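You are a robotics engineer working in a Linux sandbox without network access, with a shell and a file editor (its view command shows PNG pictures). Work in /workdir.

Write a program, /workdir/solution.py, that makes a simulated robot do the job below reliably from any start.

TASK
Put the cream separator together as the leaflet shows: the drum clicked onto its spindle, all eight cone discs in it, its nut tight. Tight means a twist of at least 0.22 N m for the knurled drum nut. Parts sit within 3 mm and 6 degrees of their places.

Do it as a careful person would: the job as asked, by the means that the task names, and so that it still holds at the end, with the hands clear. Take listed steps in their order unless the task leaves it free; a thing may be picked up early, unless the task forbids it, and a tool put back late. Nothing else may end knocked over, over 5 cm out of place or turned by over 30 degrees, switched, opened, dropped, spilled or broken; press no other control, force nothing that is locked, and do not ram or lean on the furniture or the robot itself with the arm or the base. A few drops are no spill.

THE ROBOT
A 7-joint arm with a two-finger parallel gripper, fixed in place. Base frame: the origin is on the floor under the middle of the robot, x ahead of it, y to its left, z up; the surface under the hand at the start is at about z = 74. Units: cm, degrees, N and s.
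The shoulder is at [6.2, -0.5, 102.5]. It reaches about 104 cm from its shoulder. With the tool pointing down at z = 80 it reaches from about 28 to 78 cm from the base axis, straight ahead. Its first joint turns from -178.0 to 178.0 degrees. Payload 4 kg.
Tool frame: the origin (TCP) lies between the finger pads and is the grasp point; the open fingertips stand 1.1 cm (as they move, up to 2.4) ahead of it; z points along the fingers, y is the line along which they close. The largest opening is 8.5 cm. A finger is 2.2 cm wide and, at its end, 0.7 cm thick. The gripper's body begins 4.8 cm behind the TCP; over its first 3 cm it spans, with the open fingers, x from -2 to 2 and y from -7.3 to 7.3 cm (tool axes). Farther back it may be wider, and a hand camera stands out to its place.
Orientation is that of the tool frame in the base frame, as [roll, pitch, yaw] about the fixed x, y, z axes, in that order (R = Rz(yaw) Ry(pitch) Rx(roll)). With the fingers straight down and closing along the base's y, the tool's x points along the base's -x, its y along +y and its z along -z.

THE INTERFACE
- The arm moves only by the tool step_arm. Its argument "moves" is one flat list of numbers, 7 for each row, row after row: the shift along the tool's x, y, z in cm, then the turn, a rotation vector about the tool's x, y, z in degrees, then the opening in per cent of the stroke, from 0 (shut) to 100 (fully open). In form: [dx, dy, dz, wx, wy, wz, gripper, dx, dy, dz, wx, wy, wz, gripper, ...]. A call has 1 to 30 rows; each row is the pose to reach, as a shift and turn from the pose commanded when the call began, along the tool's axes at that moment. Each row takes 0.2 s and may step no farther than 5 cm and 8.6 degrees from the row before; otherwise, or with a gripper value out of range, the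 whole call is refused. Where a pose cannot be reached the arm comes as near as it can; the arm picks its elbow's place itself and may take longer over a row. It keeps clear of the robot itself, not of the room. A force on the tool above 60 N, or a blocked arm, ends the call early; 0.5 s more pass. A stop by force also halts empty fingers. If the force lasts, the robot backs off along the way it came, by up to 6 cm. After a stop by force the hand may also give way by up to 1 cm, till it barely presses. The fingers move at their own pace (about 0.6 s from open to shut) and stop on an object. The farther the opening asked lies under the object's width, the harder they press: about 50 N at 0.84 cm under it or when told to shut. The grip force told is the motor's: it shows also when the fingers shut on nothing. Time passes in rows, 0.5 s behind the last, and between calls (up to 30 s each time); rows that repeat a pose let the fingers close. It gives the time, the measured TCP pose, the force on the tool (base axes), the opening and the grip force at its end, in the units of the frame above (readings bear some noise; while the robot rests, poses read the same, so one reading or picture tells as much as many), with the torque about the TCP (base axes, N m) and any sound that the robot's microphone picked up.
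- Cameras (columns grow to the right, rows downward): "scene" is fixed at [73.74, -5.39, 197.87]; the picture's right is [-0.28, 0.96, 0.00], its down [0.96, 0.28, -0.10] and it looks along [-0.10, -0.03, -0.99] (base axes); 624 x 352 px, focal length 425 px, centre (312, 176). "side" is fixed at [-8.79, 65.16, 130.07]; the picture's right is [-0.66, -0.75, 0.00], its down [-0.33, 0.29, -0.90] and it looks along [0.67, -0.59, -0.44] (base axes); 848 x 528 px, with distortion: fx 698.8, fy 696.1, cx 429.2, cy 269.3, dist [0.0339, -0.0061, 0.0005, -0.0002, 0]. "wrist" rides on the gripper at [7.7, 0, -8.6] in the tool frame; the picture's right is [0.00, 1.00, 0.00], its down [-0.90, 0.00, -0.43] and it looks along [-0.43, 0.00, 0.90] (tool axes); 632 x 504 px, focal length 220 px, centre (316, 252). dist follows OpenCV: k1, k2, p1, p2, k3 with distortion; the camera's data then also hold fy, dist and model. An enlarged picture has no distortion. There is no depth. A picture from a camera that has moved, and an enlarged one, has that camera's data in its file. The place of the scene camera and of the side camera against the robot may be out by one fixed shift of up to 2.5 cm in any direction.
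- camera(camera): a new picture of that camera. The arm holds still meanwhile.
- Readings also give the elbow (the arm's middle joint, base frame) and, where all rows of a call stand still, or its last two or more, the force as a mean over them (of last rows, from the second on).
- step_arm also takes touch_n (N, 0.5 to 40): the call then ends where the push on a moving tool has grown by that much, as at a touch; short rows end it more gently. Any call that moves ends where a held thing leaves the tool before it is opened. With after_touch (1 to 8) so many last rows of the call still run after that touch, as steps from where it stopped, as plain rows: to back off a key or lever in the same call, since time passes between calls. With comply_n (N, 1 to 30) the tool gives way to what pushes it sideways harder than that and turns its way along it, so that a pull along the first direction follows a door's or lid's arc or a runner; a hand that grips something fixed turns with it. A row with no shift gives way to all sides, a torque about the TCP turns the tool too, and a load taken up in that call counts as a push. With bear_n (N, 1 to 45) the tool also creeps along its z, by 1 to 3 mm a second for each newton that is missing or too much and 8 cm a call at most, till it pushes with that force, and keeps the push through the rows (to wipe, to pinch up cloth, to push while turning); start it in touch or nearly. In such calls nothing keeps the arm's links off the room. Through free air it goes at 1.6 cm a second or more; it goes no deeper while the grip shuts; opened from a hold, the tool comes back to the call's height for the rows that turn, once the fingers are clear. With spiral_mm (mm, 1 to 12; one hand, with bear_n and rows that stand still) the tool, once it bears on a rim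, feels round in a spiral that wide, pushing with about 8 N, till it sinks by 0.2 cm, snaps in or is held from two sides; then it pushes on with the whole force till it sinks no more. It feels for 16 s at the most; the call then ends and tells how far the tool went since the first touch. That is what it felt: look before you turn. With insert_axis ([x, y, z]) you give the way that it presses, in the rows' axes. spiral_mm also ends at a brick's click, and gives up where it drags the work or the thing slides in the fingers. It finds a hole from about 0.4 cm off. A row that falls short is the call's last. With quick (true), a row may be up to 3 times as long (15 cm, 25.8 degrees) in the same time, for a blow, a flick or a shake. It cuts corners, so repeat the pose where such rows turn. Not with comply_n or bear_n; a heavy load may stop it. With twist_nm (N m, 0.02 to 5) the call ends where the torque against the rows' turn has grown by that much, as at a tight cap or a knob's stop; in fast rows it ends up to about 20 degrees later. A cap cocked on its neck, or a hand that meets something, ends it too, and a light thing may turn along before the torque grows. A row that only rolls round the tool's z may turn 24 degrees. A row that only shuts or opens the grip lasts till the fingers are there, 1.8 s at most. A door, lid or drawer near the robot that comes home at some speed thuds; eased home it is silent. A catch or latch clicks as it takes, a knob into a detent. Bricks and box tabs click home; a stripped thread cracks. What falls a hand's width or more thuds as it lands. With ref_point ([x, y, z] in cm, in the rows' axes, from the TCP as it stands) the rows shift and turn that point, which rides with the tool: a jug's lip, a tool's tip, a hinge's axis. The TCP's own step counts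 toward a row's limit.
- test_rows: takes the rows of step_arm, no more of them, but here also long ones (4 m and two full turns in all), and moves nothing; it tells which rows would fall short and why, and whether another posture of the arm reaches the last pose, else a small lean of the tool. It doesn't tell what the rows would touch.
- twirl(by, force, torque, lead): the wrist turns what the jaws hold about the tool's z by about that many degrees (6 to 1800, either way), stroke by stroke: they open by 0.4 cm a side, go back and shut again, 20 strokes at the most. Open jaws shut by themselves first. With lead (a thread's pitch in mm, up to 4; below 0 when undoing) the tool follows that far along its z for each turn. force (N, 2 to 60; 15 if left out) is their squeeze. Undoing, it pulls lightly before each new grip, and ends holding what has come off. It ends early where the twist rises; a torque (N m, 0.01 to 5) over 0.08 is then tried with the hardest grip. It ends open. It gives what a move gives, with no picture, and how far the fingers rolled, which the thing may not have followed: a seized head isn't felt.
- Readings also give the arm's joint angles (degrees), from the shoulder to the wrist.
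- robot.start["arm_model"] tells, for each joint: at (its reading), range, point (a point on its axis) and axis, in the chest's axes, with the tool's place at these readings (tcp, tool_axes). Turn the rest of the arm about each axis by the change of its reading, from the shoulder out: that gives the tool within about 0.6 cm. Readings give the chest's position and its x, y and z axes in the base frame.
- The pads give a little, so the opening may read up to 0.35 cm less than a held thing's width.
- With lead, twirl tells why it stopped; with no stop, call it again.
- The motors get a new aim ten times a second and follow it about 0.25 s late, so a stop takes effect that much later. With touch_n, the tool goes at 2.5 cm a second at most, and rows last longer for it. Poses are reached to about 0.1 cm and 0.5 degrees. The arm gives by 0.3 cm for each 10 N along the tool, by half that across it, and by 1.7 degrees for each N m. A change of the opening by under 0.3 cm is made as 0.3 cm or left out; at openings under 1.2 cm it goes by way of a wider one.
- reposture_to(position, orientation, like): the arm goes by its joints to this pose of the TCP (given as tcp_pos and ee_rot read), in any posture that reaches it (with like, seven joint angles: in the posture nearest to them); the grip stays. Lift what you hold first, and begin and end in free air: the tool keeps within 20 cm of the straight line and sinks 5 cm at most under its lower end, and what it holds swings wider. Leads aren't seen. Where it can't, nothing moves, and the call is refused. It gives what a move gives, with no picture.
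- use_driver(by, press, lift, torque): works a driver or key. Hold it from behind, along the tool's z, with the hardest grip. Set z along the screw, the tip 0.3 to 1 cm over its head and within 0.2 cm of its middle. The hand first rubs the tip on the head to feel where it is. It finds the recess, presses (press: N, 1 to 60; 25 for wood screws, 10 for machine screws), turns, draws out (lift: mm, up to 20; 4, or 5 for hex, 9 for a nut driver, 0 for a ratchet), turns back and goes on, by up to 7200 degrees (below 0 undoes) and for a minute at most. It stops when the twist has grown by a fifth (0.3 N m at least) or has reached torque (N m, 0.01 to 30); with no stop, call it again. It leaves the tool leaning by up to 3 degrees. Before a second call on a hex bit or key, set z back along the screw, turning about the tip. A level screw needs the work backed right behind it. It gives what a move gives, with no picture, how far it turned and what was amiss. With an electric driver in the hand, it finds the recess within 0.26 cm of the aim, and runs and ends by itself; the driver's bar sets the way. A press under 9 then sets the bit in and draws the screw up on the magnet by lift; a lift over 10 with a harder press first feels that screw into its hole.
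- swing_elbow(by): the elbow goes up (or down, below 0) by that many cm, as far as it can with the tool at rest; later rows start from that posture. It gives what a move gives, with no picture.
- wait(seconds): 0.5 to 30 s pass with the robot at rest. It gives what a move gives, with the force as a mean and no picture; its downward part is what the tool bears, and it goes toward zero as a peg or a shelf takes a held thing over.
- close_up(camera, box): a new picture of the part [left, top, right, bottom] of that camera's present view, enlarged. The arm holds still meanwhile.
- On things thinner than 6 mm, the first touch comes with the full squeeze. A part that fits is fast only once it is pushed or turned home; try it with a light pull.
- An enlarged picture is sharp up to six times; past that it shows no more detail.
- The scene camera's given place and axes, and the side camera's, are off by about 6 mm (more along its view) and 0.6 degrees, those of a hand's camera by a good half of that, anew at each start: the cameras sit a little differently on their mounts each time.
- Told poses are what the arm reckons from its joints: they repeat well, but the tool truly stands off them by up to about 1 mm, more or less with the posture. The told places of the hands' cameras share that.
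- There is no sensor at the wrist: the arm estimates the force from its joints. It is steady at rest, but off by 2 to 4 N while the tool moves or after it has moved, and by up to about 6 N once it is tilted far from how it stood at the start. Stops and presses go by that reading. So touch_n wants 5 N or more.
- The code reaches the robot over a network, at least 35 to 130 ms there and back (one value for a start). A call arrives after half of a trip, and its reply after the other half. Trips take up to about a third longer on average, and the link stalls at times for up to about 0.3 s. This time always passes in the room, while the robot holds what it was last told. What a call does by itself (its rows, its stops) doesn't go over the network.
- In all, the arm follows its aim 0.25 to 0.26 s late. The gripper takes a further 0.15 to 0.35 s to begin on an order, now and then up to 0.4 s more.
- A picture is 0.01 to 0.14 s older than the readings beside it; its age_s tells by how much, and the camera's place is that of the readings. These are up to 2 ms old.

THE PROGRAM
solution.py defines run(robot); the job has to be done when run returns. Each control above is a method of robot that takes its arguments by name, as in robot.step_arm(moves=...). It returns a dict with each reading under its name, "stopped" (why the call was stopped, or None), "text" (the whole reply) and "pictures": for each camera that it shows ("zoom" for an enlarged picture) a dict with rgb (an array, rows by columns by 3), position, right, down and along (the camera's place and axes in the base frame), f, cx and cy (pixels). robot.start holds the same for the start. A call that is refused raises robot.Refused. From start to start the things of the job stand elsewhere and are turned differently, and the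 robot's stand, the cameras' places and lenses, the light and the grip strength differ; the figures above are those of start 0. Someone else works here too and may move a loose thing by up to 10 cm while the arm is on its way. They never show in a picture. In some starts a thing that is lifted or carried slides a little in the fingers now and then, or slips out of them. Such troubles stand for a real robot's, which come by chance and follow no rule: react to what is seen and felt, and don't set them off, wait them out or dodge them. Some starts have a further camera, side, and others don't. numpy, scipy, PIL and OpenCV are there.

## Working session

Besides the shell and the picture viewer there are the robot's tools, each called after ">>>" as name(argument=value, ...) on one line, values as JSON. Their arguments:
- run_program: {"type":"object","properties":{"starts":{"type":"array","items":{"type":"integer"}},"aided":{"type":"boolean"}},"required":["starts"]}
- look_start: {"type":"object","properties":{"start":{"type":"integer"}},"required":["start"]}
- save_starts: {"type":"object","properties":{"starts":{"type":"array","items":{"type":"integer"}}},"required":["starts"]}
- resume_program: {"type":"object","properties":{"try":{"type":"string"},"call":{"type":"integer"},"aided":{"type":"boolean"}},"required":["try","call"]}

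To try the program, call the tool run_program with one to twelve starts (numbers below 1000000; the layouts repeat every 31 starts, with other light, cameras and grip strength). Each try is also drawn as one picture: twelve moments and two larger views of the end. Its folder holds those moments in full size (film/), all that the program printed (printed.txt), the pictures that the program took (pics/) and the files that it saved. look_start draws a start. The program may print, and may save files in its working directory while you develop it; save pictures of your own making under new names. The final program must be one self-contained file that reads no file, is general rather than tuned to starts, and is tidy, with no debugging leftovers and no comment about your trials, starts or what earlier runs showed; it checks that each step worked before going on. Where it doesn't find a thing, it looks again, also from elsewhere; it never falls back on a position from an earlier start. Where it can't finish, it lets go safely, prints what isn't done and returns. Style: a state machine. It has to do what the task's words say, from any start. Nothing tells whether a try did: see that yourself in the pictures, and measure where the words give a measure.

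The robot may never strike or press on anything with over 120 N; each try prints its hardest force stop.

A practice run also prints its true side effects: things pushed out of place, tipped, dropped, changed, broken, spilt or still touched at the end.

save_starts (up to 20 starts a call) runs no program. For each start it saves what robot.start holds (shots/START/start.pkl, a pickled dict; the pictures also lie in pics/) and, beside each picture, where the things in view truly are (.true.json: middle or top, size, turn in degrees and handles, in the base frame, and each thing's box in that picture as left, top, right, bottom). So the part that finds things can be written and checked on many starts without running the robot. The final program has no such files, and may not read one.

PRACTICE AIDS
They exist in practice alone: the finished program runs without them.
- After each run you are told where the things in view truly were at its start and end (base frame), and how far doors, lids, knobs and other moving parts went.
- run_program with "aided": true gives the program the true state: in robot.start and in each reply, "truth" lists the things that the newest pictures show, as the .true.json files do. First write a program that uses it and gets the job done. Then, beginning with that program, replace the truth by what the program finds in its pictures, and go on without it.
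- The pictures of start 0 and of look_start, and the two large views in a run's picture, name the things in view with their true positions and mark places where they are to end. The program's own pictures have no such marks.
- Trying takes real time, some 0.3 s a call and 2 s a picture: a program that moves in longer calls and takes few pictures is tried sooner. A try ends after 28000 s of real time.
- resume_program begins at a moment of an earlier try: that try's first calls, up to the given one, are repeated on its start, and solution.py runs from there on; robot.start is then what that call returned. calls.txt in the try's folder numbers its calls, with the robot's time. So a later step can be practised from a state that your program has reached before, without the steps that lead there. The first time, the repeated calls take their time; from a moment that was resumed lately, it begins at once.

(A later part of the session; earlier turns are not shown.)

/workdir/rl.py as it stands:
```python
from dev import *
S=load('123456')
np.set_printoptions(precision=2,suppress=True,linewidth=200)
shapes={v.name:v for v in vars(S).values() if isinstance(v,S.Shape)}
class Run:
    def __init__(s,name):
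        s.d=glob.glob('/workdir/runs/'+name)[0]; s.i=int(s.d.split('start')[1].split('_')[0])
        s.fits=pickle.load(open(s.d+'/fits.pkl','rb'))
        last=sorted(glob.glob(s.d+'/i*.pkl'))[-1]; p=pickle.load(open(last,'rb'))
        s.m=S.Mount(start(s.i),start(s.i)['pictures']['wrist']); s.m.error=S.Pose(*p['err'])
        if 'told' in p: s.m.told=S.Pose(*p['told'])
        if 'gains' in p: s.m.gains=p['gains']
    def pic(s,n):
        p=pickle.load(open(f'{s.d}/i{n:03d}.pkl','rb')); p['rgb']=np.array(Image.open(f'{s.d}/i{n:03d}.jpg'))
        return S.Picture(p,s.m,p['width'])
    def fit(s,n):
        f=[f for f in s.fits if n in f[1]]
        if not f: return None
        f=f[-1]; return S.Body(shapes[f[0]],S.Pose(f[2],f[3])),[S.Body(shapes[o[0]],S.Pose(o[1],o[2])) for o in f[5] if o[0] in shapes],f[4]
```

View /workdir/v/a.png

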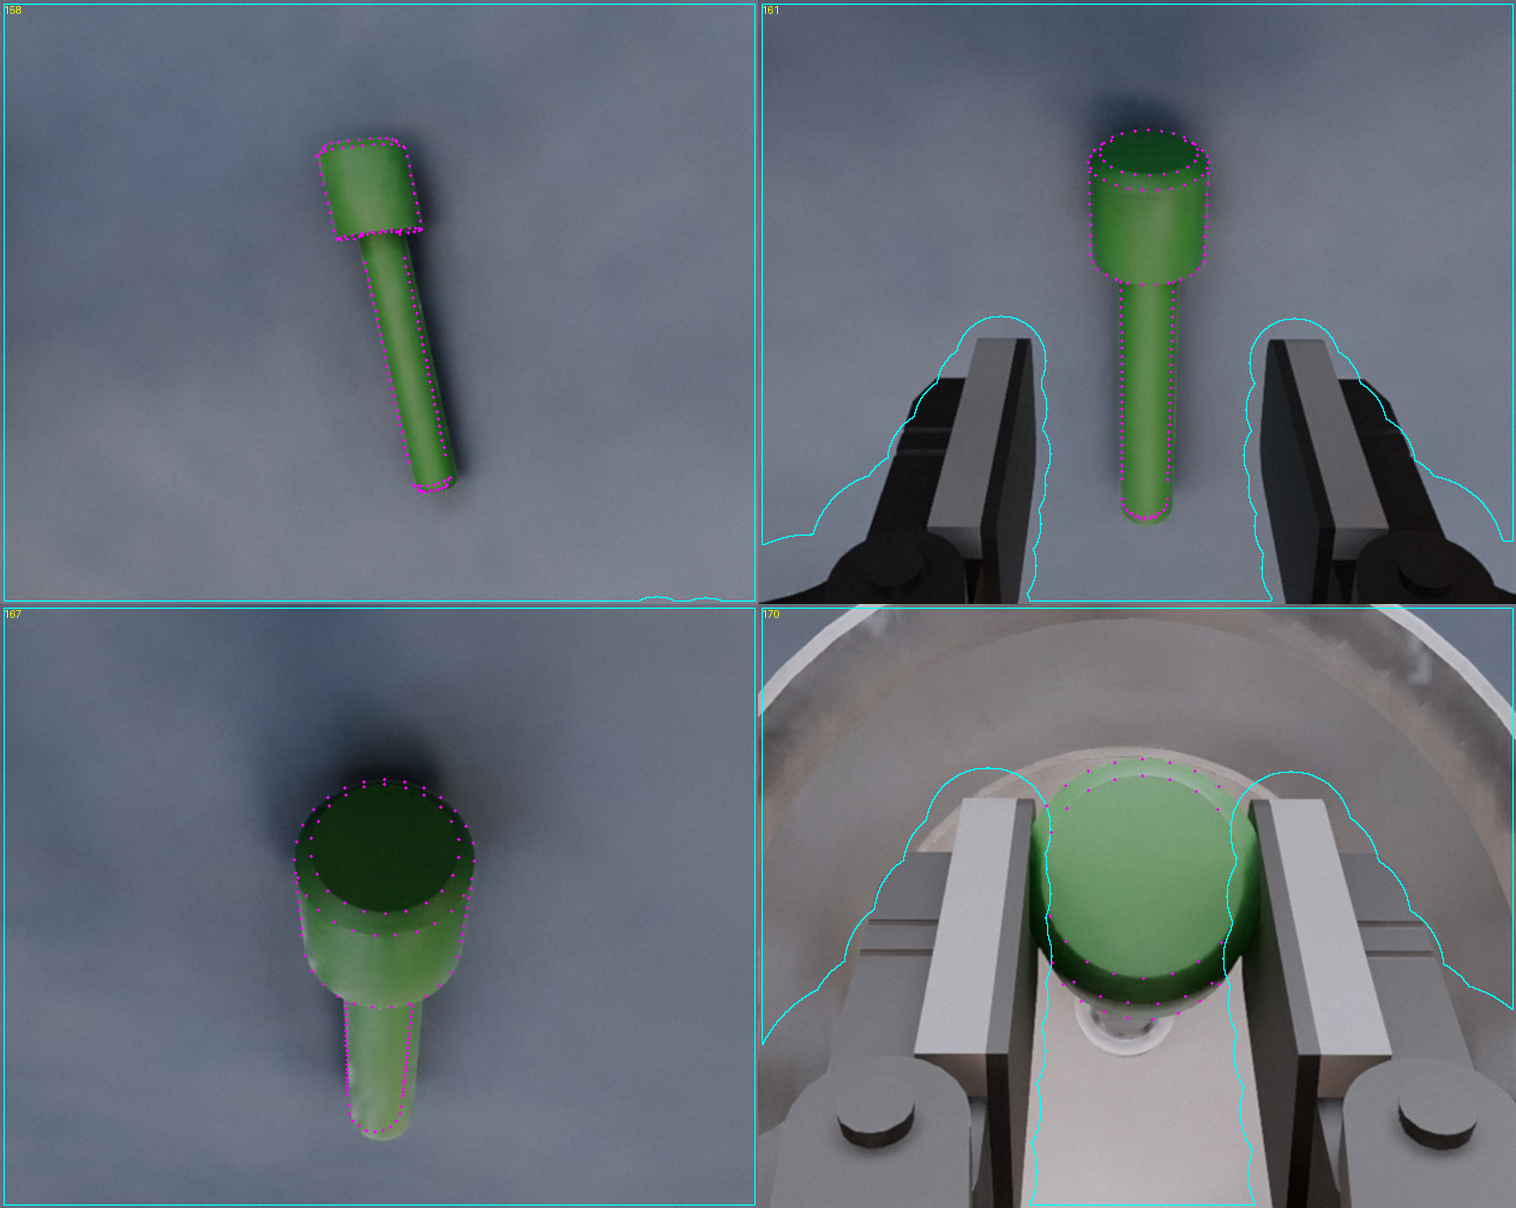

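```bash
cd /workdir && ls && wc -l src/*.py && grep -n "PLUG" src/*.py && cat t42.py && cat t38.py
```

```text
__pycache__
build.sh
cal0.npy
dev.py
drumax.npy
e1.py
e2.py
e3.py
e4.py
ed.py
ends.py
exp.py
lg.sh
lod.py
lodged_fits2.pkl
lodged_fits3.pkl
m1.py
m2.py
m3.py
m4.py
m5.py
m6.py
meas.py
mkexp.py
mont.py
pics
rl.py
runs
sab.sh
scenes
scn.py
shots
show.py
sm.py
sm2.py
solution.py
solution_keep.py
src
src_ctx2
src_v19
src_v20
src_v21
src_v22
src_v23
st.py
start0
t1.py
t10.py
t11.py
t12.py
t13.py
t14.py
t15.py
t16.py
t17.py
t18.py
t19.py
t2.py
t20.py
t21.py
t22.py
t23.py
t24.py
t25.py
t26.py
t27.py
t28.py
t29.py
t3.py
t30.py
t31.py
t32.py
t33.py
t34.py
t35.py
t36.py
t37.py
t38.py
t39.py
t4.py
t40.py
t41.py
t42.py
t5.py
t6.py
t7.py
t8.py
t9.py
v
    47 src/dev0.py
    28 src/dev1.py
   430 src/p1_shapes.py
   378 src/p2_vision.py
   353 src/p3_survey.py
   174 src/p4_arm.py
   242 src/p5_plan.py
   508 src/p6_job.py
   216 src/z_debug.py
  2376 total
src/p1_shapes.py:365:PLUG = Shape(
src/p1_shapes.py:375:ON_BOARD = {RING: 1.8, DISC: 2.0, NECKED: 2.0, PLUG: BOARD_TOP}
src/p1_shapes.py:377:PLUG_HOLDER = Shape('plug holder', [(0, 0), (1.2, 0), (1.2, 3), (0, 3)])
src/p3_survey.py:302:            elif body.shape is PLUG:
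src/p3_survey.py:303:                self.fixtures.append(Body(PLUG_HOLDER, foot))
src/p6_job.py:23:    Step(TANK, 22.9), Step(PLUG, 23.2, entry=1.5, proud=1.4)]
src/p6_job.py:24:SEARCH_ORDER = [TANK, MILK, CREAM, CHAMBER, NECKED, RING, FLOAT, PLUG, HOOD, NUT, DISC, DRUM]
src/z_debug.py:153:                          if (step.shape, s.shape) not in ((CHAMBER, FLOAT), (TANK, PLUG), (HOOD, NUT))]
from rl import *
R=Run('029_start93'); ims=[]
for n in (158,161,167,170):
    p=R.pic(n); b=R.fit(n)[0]; ims.append(overlay(S,p,[S.Body(b.shape.traced,b.pose)],k=1))
mont(ims,'v/a.png',2,1.2,[158,161,167,170])
from rl import *
import os
sets=[]
for d in sorted(glob.glob('runs/02[1345]_*')):
    try: R=Run(os.path.basename(d))
    except Exception: continue
    F=[f for f in R.fits if f[0]=='drum base' and len(f[1])==2 and f[4]>.55]
    groups=[]
    for f in F:
        for g in groups:
            if np.linalg.norm(g[0][3]-f[3])<.5 and abs(g[0][1][0]-f[1][0])<6: g.append(f); break
        else: groups.append([f])
    for g in groups[:2]:
        ns=sorted({n for f in g for n in f[1]}); f=g[-1]
        sets.append([S.Pose(f[2],f[3]),[R.pic(n) for n in ns],[S.Body(shapes[o[0]],S.Pose(o[1],o[2])) for o in f[5] if o[0] in shapes]])
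print(len(sets),[(round(s[0].tilt),len(s[1])) for s in sets])
D=S.DRUM; C=np.array(D.marks+D.rims,float); FL=np.array(D.flanks,float)
def shape(C,FL): 
    sh=S.replace(D,marks=[tuple(c) for c in C[:4]],rims=[tuple(c) for c in C[4:]],flanks=[tuple(map(tuple,f)) for f in FL]); return sh
for it in range(5):
    sh=shape(C,FL); rows=[[] for _ in C]; frows=[[] for _ in FL]; sup=[];zs=[]
    for s in sets:
        f=S.fit(S.Body(sh,s[0]),s[1],(.5,.5,.5,3,3),s[2],.25); s[0]=f.body.pose; sup.append((f.support,s[0].tilt>60)); zs.append(s[0].p[2]-74)
        for p in s[1]:
            eye=p.camera.p; sc=p.scale(f.body.middle)
            def add(out,pts,dirs):
                seen=p.unhidden(pts,[f.body,*s[2]])
                if seen.sum()<2: return
                pts,dirs=pts[seen],dirs[seen]; nr=S.edge_normals(p,pts,dirs); off,w=S.find_edges(p,pts,nr,max(2,(.25 if it<3 else .12)*sc))
                loc=s[0].to_local(pts); rad=S.unit(loc*[1,1,0])@s[0].R.T
                J=[((p.project(pts+.01*v)-p.project(pts))*nr).sum(1)/.01/sc for v in (rad,s[0].axis)]
                out.append(np.c_[J[0],J[1],off/sc,w,loc[:,2]])
            for k,(r,z) in enumerate(C):
                a=np.arange(0,360,6); add(rows[k],s[0].to_world(S.circle(r,z,a)),S.circle(1,0,a+90)@s[0].R.T)
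            for k,fl in enumerate(FL):
                one=S.Shape.__new__(S.Shape); one.marks=[(1,0)]; one.rims=[]; one.flanks=[tuple(map(tuple,fl))]
                pts,dirs=S.model_edges(S.Body(one,s[0]),eye); n0=len(S.model_edges(S.Body(one,s[0]),s[0].to_world([0,0,99]))[0])
                if len(pts)>25: add(frows[k],pts[25:],dirs[25:])
    sup=np.array(sup); ly=sup[:,1]>0; print('support lying %.2f upright %.2f  z lying %.2f upright %.2f'%(sup[ly,0].mean(),sup[~ly,0].mean(),np.median(np.array(zs)[ly]),np.median(np.array(zs)[~ly])))
    def solve(A,b,w):
        x=np.zeros(A.shape[1])
        for _ in range(8):
            t=w/(1+((b-A@x)/.05)**2)**2; x=np.linalg.solve(A.T@(t[:,None]*A)+3*np.eye(A.shape[1]),A.T@(t*b))
        return x,np.mean((np.abs(b-A@x)<.06)&(w>.25))
    out=[]
    for k in range(len(C)):
        M=np.concatenate(rows[k]); x,g=solve(M[:,:2],M[:,2],M[:,3]); C[k]+=x; out.append('%.2f,%.2f(%.2f)'%(*C[k],g))
    for k in range(len(FL)):
        M=np.concatenate(frows[k]); u=(M[:,4]-FL[k,0,1])/(FL[k,1,1]-FL[k,0,1]); x,g=solve(np.c_[M[:,0]*(1-u),M[:,0]*u],M[:,2],M[:,3]); FL[k,:,0]+=x; out.append('F%.2f-%.2f(%.2f)'%(*FL[k,:,0],g))
    print(*out,flush=True)
```

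```bash
cd /workdir && cat src/p1_shapes.py
```

```text
"""Assembles the cream separator as its leaflet shows.

Every part is a body of revolution. The hand camera finds the parts by their round edges, measures
how each one sits in the fingers and checks where it ends up. Units: cm, degrees, N.
"""
import itertools
from contextlib import suppress
from dataclasses import dataclass, field, replace
from enum import Enum, auto
from functools import cached_property, lru_cache

import cv2
import numpy as np
from numpy.lib.stride_tricks import sliding_window_view
from scipy import ndimage
from scipy.spatial.transform import Rotation

TABLE = 74.0
FULL_OPENING = 8.52
UP = np.array([0.0, 0.0, 1.0])
DOWN = np.diag([-1.0, 1.0, -1.0])


class Setback(Exception):
    """A step did not work; it may be tried again."""


# ---------------------------------------------------------------- geometry

def about_z(angle):
    c, s = np.cos(np.radians(angle)), np.sin(np.radians(angle))
    return np.array([[c, -s, 0], [s, c, 0], [0, 0, 1.0]])


def about_y(angle):
    c, s = np.cos(np.radians(angle)), np.sin(np.radians(angle))
    return np.array([[c, 0, s], [0, 1.0, 0], [-s, 0, c]])


def turn(vector):
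    return Rotation.from_rotvec(vector, degrees=True).as_matrix()


def turn_vector(matrix):
    return Rotation.from_matrix(matrix).as_rotvec(degrees=True)


def unit(vector):
    return vector / np.maximum(np.linalg.norm(vector, axis=-1, keepdims=True), 1e-9)


def wrap(angle):
    return (angle + 180.0) % 360.0 - 180.0


def bearing(vector):
    return np.degrees(np.arctan2(vector[1], vector[0]))


def angle_between(a, b):
    return np.degrees(np.arccos(np.clip(a @ b, -1, 1)))


def swing(a, b):
    """The shortest turn that takes direction a to direction b."""
    return turn(unit(np.cross(a, b)) * angle_between(a, b))


def circle(radius, height, angles):
    angles = np.radians(angles)
    return np.stack([radius * np.cos(angles), radius * np.sin(angles), np.full(len(angles), height)], 1)


@dataclass(frozen=True, eq=False)
class Pose:
    R: np.ndarray
    p: np.ndarray

    def __mul__(self, other):
        return Pose(self.R @ other.R, self.R @ other.p + self.p)

    @property
    def axis(self):
        return self.R[:, 2]

    @property
    def tilt(self):
        return angle_between(self.axis, UP)

    def inverse(self):
        return Pose(self.R.T, -self.R.T @ self.p)

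    def to_world(self, points):
        return np.asarray(points) @ self.R.T + self.p

    def to_local(self, points):
        return (np.asarray(points) - self.p) @ self.R

    def shifted(self, shift):
        return Pose(self.R, self.p + shift)

    def raised(self, height):
        return self.shifted(height * UP)

    def spun(self, angle):
        return Pose(self.R @ about_z(angle), self.p)

    def about(self, point):
        """The same turn, made about a point."""
        return self.shifted(point - self.R @ point)

    def gap(self, other):
        """Distance and angle to another pose."""
        return np.linalg.norm(other.p - self.p), np.linalg.norm(turn_vector(self.R.T @ other.R))

    def toward(self, other, share):
        return Pose(self.R @ turn(share * turn_vector(self.R.T @ other.R)), self.p + share * (other.p - self.p))


def upright(x, y, z, yaw=0.0):
    return Pose(about_z(yaw), np.array([x, y, z], float))


# ---------------------------------------------------------------- the parts

@dataclass(eq=False)
class Block:
    """A box that stands on the level of its pose."""
    pose: Pose
    size: tuple

    def corners(self):
        return self.pose.to_world(np.array(list(itertools.product((-0.5, 0.5), (-0.5, 0.5), (0, 1)))) * self.size)

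    @property
    def top(self):
        return self.corners()[:, 2].max()

    def long_edges(self):
        """Points on the two upper edges that run along its x."""
        return self.pose.to_world(np.array(list(itertools.product(np.arange(-0.48, 0.5, 0.25 / self.size[0]), (-0.5, 0.5), [1]))) * self.size)

    def distance(self, points):
        beyond = np.abs(self.pose.to_local(points) - self.size[2] / 2 * UP) - np.array(self.size) / 2
        return np.linalg.norm(np.maximum(beyond, 0), axis=-1) + np.minimum(beyond.max(-1), 0)


@dataclass(frozen=True)
class Grip:
    """Where the pads take a part: across it, or by its wall at a radius."""
    height: float           # of the place of contact over the part's foot
    width: float
    bite: float             # how far the fingertips reach past that place
    squeeze: float = 1.0    # how far under the width the jaws are driven
    radius: float = 0.0
    gap: float = 0.6        # between the part and each open finger
    corner: float = 0.0     # how far that place lies off the middle of a leaning pad, toward its lower corner
    leans: tuple = (0, 8, 16, 24, 32, 40)
    cost: float = 0.0       # more for a grip that is only a makeshift

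    @property
    def open(self):
        return min(self.width + 2 * self.gap, FULL_OPENING)


@dataclass(eq=False)
class Nose:
    """What tells a part's heading: points that show a colour, and points beside them that do not."""
    colour: str
    on: np.ndarray
    beside: np.ndarray


@dataclass(eq=False)
class Shape:
    """A body of revolution, in (radius, height) pairs from the middle of its foot."""
    name: str
    outline: list                                  # its section
    marks: list = field(default_factory=list)      # the round edges that show best from above
    rims: list = field(default_factory=list)       # further round edges
    flanks: list = field(default_factory=list)     # straight sides, whose silhouettes show
    colour: str = 'steel'
    unlike: str = ''                               # the colour of a part that it may be taken for
    patch: tuple = (0.0, 0.0)                      # a circle that shows the colour
    grips: list = field(default_factory=list)
    blocks: list = field(default_factory=list)     # what sticks out of it
    nose: Nose = None

    CELL = 0.04
    BORDER = 3.0

    def __post_init__(self):
        section = np.array(self.outline, float)
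        self.radius, self.height = section.max(0)
        cells = np.zeros((int((self.height + 2 * self.BORDER) / self.CELL),
                          int((self.radius + self.BORDER) / self.CELL)), np.uint8)
        cv2.fillPoly(cells, [np.round((section + [0, self.BORDER]) / self.CELL).astype(np.int32)], 1)
        self.field = self.CELL * (ndimage.distance_transform_edt(cells == 0) - ndimage.distance_transform_edt(cells))
        self.skin = np.concatenate([circle(r, z, np.arange(0, 360, 30 if r > 2 else 90)) for r, z in self.hull()]
                                   + [block.corners() for block in self.blocks])
        rows, cols = np.nonzero(cells)
        self.weight_height = np.average(rows, weights=cols) * self.CELL - self.BORDER
        self.foot = max(r for r, z in self.outline if z == 0)
        self.toppling = np.degrees(np.arctan2(self.foot, self.weight_height))
        self.reversible = np.allclose(sorted(self.outline), sorted((r, self.height - z) for r, z in self.outline))
        self.lying = self.tilt_on_its_side()

    @staticmethod
    def hull_sides(points):
        corners = cv2.convexHull(np.float32(points))[:, 0]
        return zip(corners, np.roll(corners, -1, 0))

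    def hull(self):
        """Points round the section, 2 cm apart at most."""
        return [a + (b - a) * share for a, b in self.hull_sides(self.outline)
                for share in np.arange(0, 1, 1 / np.ceil(np.linalg.norm(b - a) / 2))]

    def tilt_on_its_side(self):
        """The tilt at which it lies most firmly on its side, or None."""
        margin, tilt = max(
            (min((weight - a) @ unit(b - a), (weight - b) @ unit(a - b)), 90 - np.degrees(np.arctan((b - a)[0] / (b - a)[1])))
            for a, b in self.hull_sides(self.outline + [(0, 0), (0, self.height)])
            for weight in [np.array([0, self.weight_height])] if a[1] != b[1] and min(a[0], b[0]) > 0)
        return tilt if margin > 0.3 else None

    def rests(self):
        """The poses in which it can rest on a level at z = 0: upright, on its side and upside down."""
        tilts = [0] + [self.lying] * (self.lying is not None) + [180] * (not self.reversible)
        turns = [about_y(tilt) @ about_z(180) for tilt in tilts]
        return [Pose(R, -(self.skin @ R[2]).min() * UP) for R in turns]

    def attitudes(self, step):
        """Turns that point its axis in all directions, about so many degrees apart."""
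        tilts = np.linspace(0, 180, 2 * int(90 / step) + 1)
        return [about_z(yaw) @ about_y(tilt) for tilt in tilts[tilts < (91 if self.reversible else 181)]
                for yaw in np.linspace(0, 360, int(360 * np.sin(np.radians(tilt)) / step) + 1, endpoint=False)]

    @cached_property
    def traced(self):
        """The same shape, with all its corners and sides as edges."""
        sides = [sorted(side, key=lambda end: end[1]) for side in zip(self.outline, self.outline[1:])]
        return replace(self, marks=[corner for corner in self.outline if corner[0]], rims=[],
                       flanks=[(a, b) for a, b in sides if b[1] - a[1] > 0.5])

    def surface(self, spacing):
        """Points all over it, about so far apart."""
        section = [a + (b - a) * share for a, b in zip(np.array(self.outline), np.roll(self.outline, -1, 0))
                   for share in np.arange(0, 1, 1 / np.ceil(np.linalg.norm(b - a) / spacing))]
        return np.concatenate([circle(r, z, np.linspace(0, 360, int(6.3 * r / spacing) + 4)) for r, z in section])

    def distance(self, points):
        """Signed distance of points, given in the part's frame, from its surface."""
        rows = (points[..., 2] + self.BORDER) / self.CELL
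        cols = np.hypot(points[..., 0], points[..., 1]) / self.CELL
        near_rows = np.clip(rows, 0, self.field.shape[0] - 1)
        near_cols = np.minimum(cols, self.field.shape[1] - 1)
        beyond = self.CELL * np.hypot(rows - near_rows, cols - near_cols)
        distance = self.field[np.rint(near_rows).astype(int), np.rint(near_cols).astype(int)] + 0.9 * beyond
        return np.min([distance] + [block.distance(points) for block in self.blocks], axis=0)


def leans(least, most):
    return tuple(range(least, most + 1, 8))


def seat_lip(top):
    """The stepped rim of a stacking part, from its outer wall over to its inner wall."""
    return [(6.05, top - 0.9), (6.72, top - 0.9), (6.72, top), (6.42, top), (6.26, top - 0.28),
            (6.26, top - 0.8), (5.7, top - 0.8)]


def channel(colour, floor):
    """A spout's channel, as an obstacle and as a sign of its heading."""
    def strips(*sides):
        return np.array([(x, y, floor + 0.6) for x in np.arange(7.5, 10.3, 0.4) for y in sides])
    return dict(blocks=[Block(upright(8.3, 0, floor), (4.6, 2.0, 1.2))],
                nose=Nose(colour, strips(-0.9, -0.6, -0.2, 0.2, 0.6, 0.9), strips(-2, -1.6, -1.3, 1.3, 1.6, 2)))


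def cone_disc(top):
    return [(0.86, top), (1.24, top), (1.38, top - 0.14), (1.38, 1.72), (2.72, 0.35), (2.72, 0), (2.3, 0), (0.86, 1.5)]


def rim_grips(cost):
    """Grips across a disc's rim for a tool that leans far; the shallow ones reach it where it has lodged."""
    return [Grip(0.17, 5.44, 0.5, squeeze=0.9, leans=leans(52, 180), cost=cost),
            Grip(0.17, 5.44, 0.1, squeeze=0.9, leans=leans(20, 180), cost=cost + 4),
            Grip(0.17, 5.4, -0.25, squeeze=0.9, leans=leans(20, 124), cost=cost + 6),
            Grip(0.17, 5.06, -1.0, squeeze=0.9, leans=leans(76, 108), cost=cost + 9)]


HOUSING = Shape(
    'housing',
    [(0, 0), (7.55, 0), (7.55, 1), (6.8, 6), (6.8, 10.32), (6.42, 10.32), (6.26, 10.05), (6.26, 9.5), (5.6, 9.5),
     (5.6, 6), (1.1, 6), (1.1, 6.28), (0.5, 6.28), (0.5, 7.72), (0.36, 7.86), (0, 7.86)],
    marks=[(6.8, 10.32), (5.6, 9.5), (1.1, 6.28)], rims=[(0.36, 7.86)], colour='ivory', patch=(5.9, 9.5),
    blocks=[Block(upright(0, 0, 0, 90), (18.8, 2.3, 0.6))],
    nose=Nose('red', *(np.concatenate([circle(6.85, z, angles) for z in (6.9, 7.3, 7.7, 8.1)])
                       for angles in (np.arange(-37, 38, 2), np.r_[-57:-38:2, 39:58:2]))))
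DRUM = Shape(
    'drum base',
    [(0, 1.9), (0.5, 1.9), (0.5, 0.08), (1.38, 0.08), (1.38, 1.8), (3.18, 1.8), (3.18, 0), (3.55, 0), (3.55, 2.4),
     (2.8, 2.4), (2.8, 2.8), (2.3, 2.8), (1.16, 4.5), (0.78, 4.5), (0.78, 11.7), (0.58, 11.7), (0.58, 12.48),
     (0.48, 12.6), (0, 12.6)],
    marks=[(3.57, 2.33), (2.83, 2.73), (2.31, 2.74), (1.18, 4.49)],
    rims=[(3.58, 0.13), (3.2, 0.13), (1.38, 0.13), (0.77, 11.74), (0.49, 12.64)],
    flanks=[((3.56, 0), (3.57, 2.4)), ((2.27, 2.8), (1.17, 4.54)), ((0.79, 4.5), (0.79, 11.7))], patch=(3.2, 2.4),
    grips=[Grip(8.5, 1.56, 1.5, leans=leans(0, 16)), Grip(7.2, 1.56, 1.0, leans=leans(26, 106)),
           Grip(6.2, 1.56, 0.8, gap=0.5, leans=leans(50, 106), cost=1)])
RING = Shape(
    'rubber ring', [(2.98, 0), (3.55, 0), (3.55, 0.5), (2.98, 0.5)],
    marks=[(3.55, 0.5), (2.98, 0.5)], rims=[(3.55, 0), (2.98, 0)], colour='red', patch=(3.27, 0.5),
    grips=[Grip(0.25, 0.75, 0.4, radius=3.24, gap=0.35, corner=0.5, leans=(36, 40, 44)),
           Grip(0.32, 0.7, 0.2, radius=3.26, gap=0.35, leans=leans(0, 24), cost=2),
           Grip(0.32, 0.7, 0.15, radius=3.26, gap=0.35, corner=0.75, leans=leans(16, 48), cost=3)])
DISC = Shape(
    'cone disc', cone_disc(2.2),
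    marks=[(0.86, 2.2), (1.23, 2.18), (2.7, 0.35)], rims=[(2.7, 0)], flanks=[((2.7, 0.35), (1.38, 1.72))],
    unlike='red', patch=(1.9, 1.2),
    grips=[Grip(0.17, 5.44, 0.55, squeeze=0.9), Grip(1.9, 2.76, 0.2, squeeze=0.7, leans=leans(0, 16), cost=2),
           Grip(1.95, 2.76, 0.2, squeeze=0.7, corner=0.7, leans=leans(24, 48), cost=5), *rim_grips(cost=1)])
NECKED = Shape(
    'necked disc', cone_disc(3.7),
    marks=[(0.86, 3.7), (1.26, 3.68), (2.72, 0.33)], rims=[(2.72, 0)],
    flanks=[((2.72, 0.35), (1.38, 1.72)), ((1.38, 1.72), (1.38, 3.56))], colour='red', patch=(2.1, 1.0),
    grips=[Grip(2.8, 2.76, 0.8, squeeze=0.5), Grip(3.0, 2.76, 0.4, squeeze=0.5, leans=leans(48, 112), cost=1),
           *rim_grips(cost=2)])
HOOD = Shape(
    'drum hood', [(3.1, 0), (3.4, 0), (3.4, 5.3), (1.8, 7.48), (1.8, 8.8), (1.48, 8.8), (1.48, 7.2), (3.1, 5.1)],
    marks=[(1.8, 8.8), (1.48, 8.8), (3.4, 5.3)], rims=[(1.8, 7.48), (3.4, 0)],
    flanks=[((3.4, 0), (3.4, 5.3)), ((3.4, 5.3), (1.8, 7.48))], patch=(1.64, 8.8),
    grips=[Grip(8.2, 3.6, 0.55), Grip(4.0, 6.8, 0.9, leans=leans(36, 180), cost=1)])
NUT = Shape(
    'drum nut', [(0.75, 0), (1.9, 0), (1.9, 1.28), (0.64, 1.28), (0.64, 0.11)],
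    marks=[(1.9, 1.28), (0.64, 1.28)], rims=[(1.9, 0), (0.75, 0)], colour='brass', patch=(1.3, 1.28),
    grips=[Grip(0.75, 3.8, 0.5), Grip(0.53, 3.8, 0.5, leans=(180,)), Grip(0.64, 3.8, 0.4, leans=leans(26, 154), cost=1),
           Grip(0.7, 3.8, 0.4, corner=0.55, leans=leans(34, 58), cost=1),
           Grip(0.58, 3.8, 0.4, corner=-0.55, leans=leans(122, 146), cost=1)])
MILK = Shape(
    'milk spout', [(5.7, 0), (6.05, 0)] + seat_lip(8.4) + [(5.7, 5.5), (2.28, 7.4), (2.28, 7.1), (5.7, 5.2)],
    marks=[(6.72, 8.4), (5.7, 7.6), (2.28, 7.4)], rims=[(6.05, 0), (5.7, 0)], flanks=[((6.05, 0), (6.05, 7.5))],
    colour='blue', patch=(3.6, 6.7), **channel('blue', 5.3),
    grips=[Grip(7.6, 1.02, 0.9, radius=6.21, leans=leans(0, 64)),
           Grip(1.0, 0.55, 1.2, radius=5.85, leans=leans(116, 180), cost=2)])
CREAM = Shape(
    'cream spout', [(2.28, 0), (6.05, 0)] + seat_lip(3.6) + [(5.7, 0.3), (2.28, 0.3)],
    marks=[(6.72, 3.6), (5.7, 2.8), (2.28, 0.28)], rims=[(6.05, 0)], colour='yellow', patch=(3.6, 0.3),
    grips=[Grip(2.8, 1.02, 1.3, radius=6.21, leans=leans(0, 56))], **channel('yellow', 0.9))
CHAMBER = Shape(
    'float chamber',
    [(0, 0), (6.05, 0)] + seat_lip(3.8) + [(5.7, 0.3), (2.94, 0.3), (2.94, 1), (2.66, 1), (2.66, 0.3), (0, 0.3)],
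    marks=[(6.72, 3.8), (6.08, 3.02), (2.94, 1)], rims=[(2.66, 1), (6.05, 0)], colour='white', patch=(4.0, 0.3),
    grips=[Grip(3.0, 1.02, 1.3, radius=6.21, leans=leans(0, 56))])
FLOAT = Shape(
    'float', [(0, 0), (2.2, 0), (2.4, 0.2), (2.4, 2), (2.2, 2.2), (0, 2.2)],
    marks=[(2.4, 2.0)], rims=[(2.2, 2.2), (2.4, 0.2)], flanks=[((2.4, 0.2), (2.4, 2))],
    colour='orange', patch=(1.2, 2.2),
    grips=[Grip(1.5, 4.8, 0.5, squeeze=0.4), Grip(1.3, 4.8, 0.4, squeeze=0.4, leans=leans(26, 90), cost=1)])
TANK = Shape(
    'milk tank',
    [(0, 0), (6.05, 0), (6.05, 1), (8.22, 4), (8.22, 8.5), (7.92, 8.5), (7.92, 4.09), (5.82, 1.17), (5.8, 0.3),
     (1.03, 0.3), (1.03, 1.95), (0.79, 2.04), (0.6, 1.7), (0.6, 0.3), (0, 0.3)],
    marks=[(8.22, 8.48), (7.92, 8.47), (1.03, 1.92)], rims=[(7.92, 4.09), (5.82, 1.17), (0.79, 2.04)],
    colour='white', patch=(3.0, 0.3), grips=[Grip(7.2, 0.5, 1.8, radius=8.05, gap=0.8, leans=leans(0, 64))])
PLUG = Shape(
    'plug', [(0, 0), (0.4, 0), (0.52, 0.2), (0.52, 7), (1.1, 7), (1.1, 9.02), (0.9, 9.2), (0, 9.2)],
    marks=[(1.1, 9.02)], rims=[(0.9, 9.2), (1.1, 7)], flanks=[((1.1, 7), (1.1, 9.02)), ((0.52, 2.4), (0.52, 7))],
    colour='green', patch=(0.45, 9.2),
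    grips=[Grip(8.1, 2.2, 1.1), Grip(8.0, 2.2, 0.25, gap=0.45, leans=leans(28, 116), cost=2),
           *(Grip(height, 1.04, 0.3, gap=0.35, leans=leans(68, 116), cost=3) for height in (5.6, 4.2, 2.8))])

# The heights over the table at which the parts stand on the board.
BOARD_TOP = 0.8
BOARD_MARGIN = 3.85     # round the middles of the outer racks
ON_BOARD = {RING: 1.8, DISC: 2.0, NECKED: 2.0, PLUG: BOARD_TOP}
PEG = Shape('peg', [(0, 0), (1.23, 0), (1.23, 3.65), (0.78, 3.65), (0.78, 4.3), (0, 4.3)])
PLUG_HOLDER = Shape('plug holder', [(0, 0), (1.2, 0), (1.2, 3), (0, 3)])
RAIL, RAIL_OFFSET = (7.7, 0.5, 1.8), 1.75
TABLE_WIDTH = 130.0
IVORY = np.array([1.04, 1.0, 0.96])     # the housing's colour, without its brightness
LEAFLET_WIDTH, LEAFLET_LENGTH, LEAFLET_LEAN = 42.4, 30.6, 30.0


@dataclass(eq=False)
class Body:
    """A part in a place. A spout's channel and the housing's label lie along its x."""
    shape: Shape
    pose: Pose

    @property
    def middle(self):
        return self.pose.to_world([0, 0, self.shape.height / 2])

    @property
    def top(self):
        return self.pose.to_world(self.shape.skin)[:, 2].max()

    def distance(self, points):
        return self.shape.distance(self.pose.to_local(points))


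# ---------------------------------------------------------------- the hand

def fingertip(opening):
    """How far the fingertips stand ahead of the TCP."""
    return np.sqrt(5.75 ** 2 - (3.7 - (FULL_OPENING - opening) / 2) ** 2) - 3.3


@lru_cache(maxsize=64)
def hand_balls(opening):
    """The fingers and the rest of the hand, as two arrays of balls (x, y, z, radius) in the tool frame."""
    tip, half = fingertip(opening), opening / 2
    crank = np.radians(40.06 - 6.9) - np.arcsin((half - 0.56) / 5.75)
    crank_end = np.array([3.06 + 3.17 * np.cos(crank), -8.35 + 3.17 * np.sin(crank)])
    knuckle, heel = np.array([half + 2.3, tip - 5.0]), np.array([half + 0.76, tip - 4.45])
    fingers, rest = [], []
    for side in (-1, 1):
        for x, back in itertools.product((-0.75, 0, 0.75), (0.35, 1.0, 1.7, 2.4, 3.1)):
            fingers.append((x, side * (half + 0.35), tip - back, 0.35))
            fingers.append((x, side * (half + 0.3 + 0.2 * back), tip - back, 0.35))
        for a, b, wide, radius in ((crank_end, knuckle, 0.6, 0.75), (knuckle, heel, 0.6, 0.75),
                                   (heel, np.array([1.32, -7.75]), 1.35, 0.55)):
            for x, (y, z) in itertools.product((-wide, wide), np.linspace(a, b, 5)):
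                rest.append((x, side * y, z, radius))
    rest += [(0, y, -6.4, 1.6) for y in (-1.5, 0, 1.5)]
    rest += [(*point, 1.3) for point in circle(2.6, -9.1, np.arange(0, 360, 45))]
    rest += [(0, 0, z, 4.2) for z in np.arange(-12.5, -29, -3)] + [(0, y, -31, 4.6) for y in (-2, 2)]
    rest += [(-4.4, y, z, 1.4) for y in (-0.7, 0.7) for z in (-9.5, -11, -12.5)]
    rest += [(8.5, 0, -9.9, 2.1), (5.6, 0, -11.6, 0.9)] + [(6.4, y, -16, 2.0) for y in (-3, 0, 3)]
    return np.array(fingers), np.array(rest)
```

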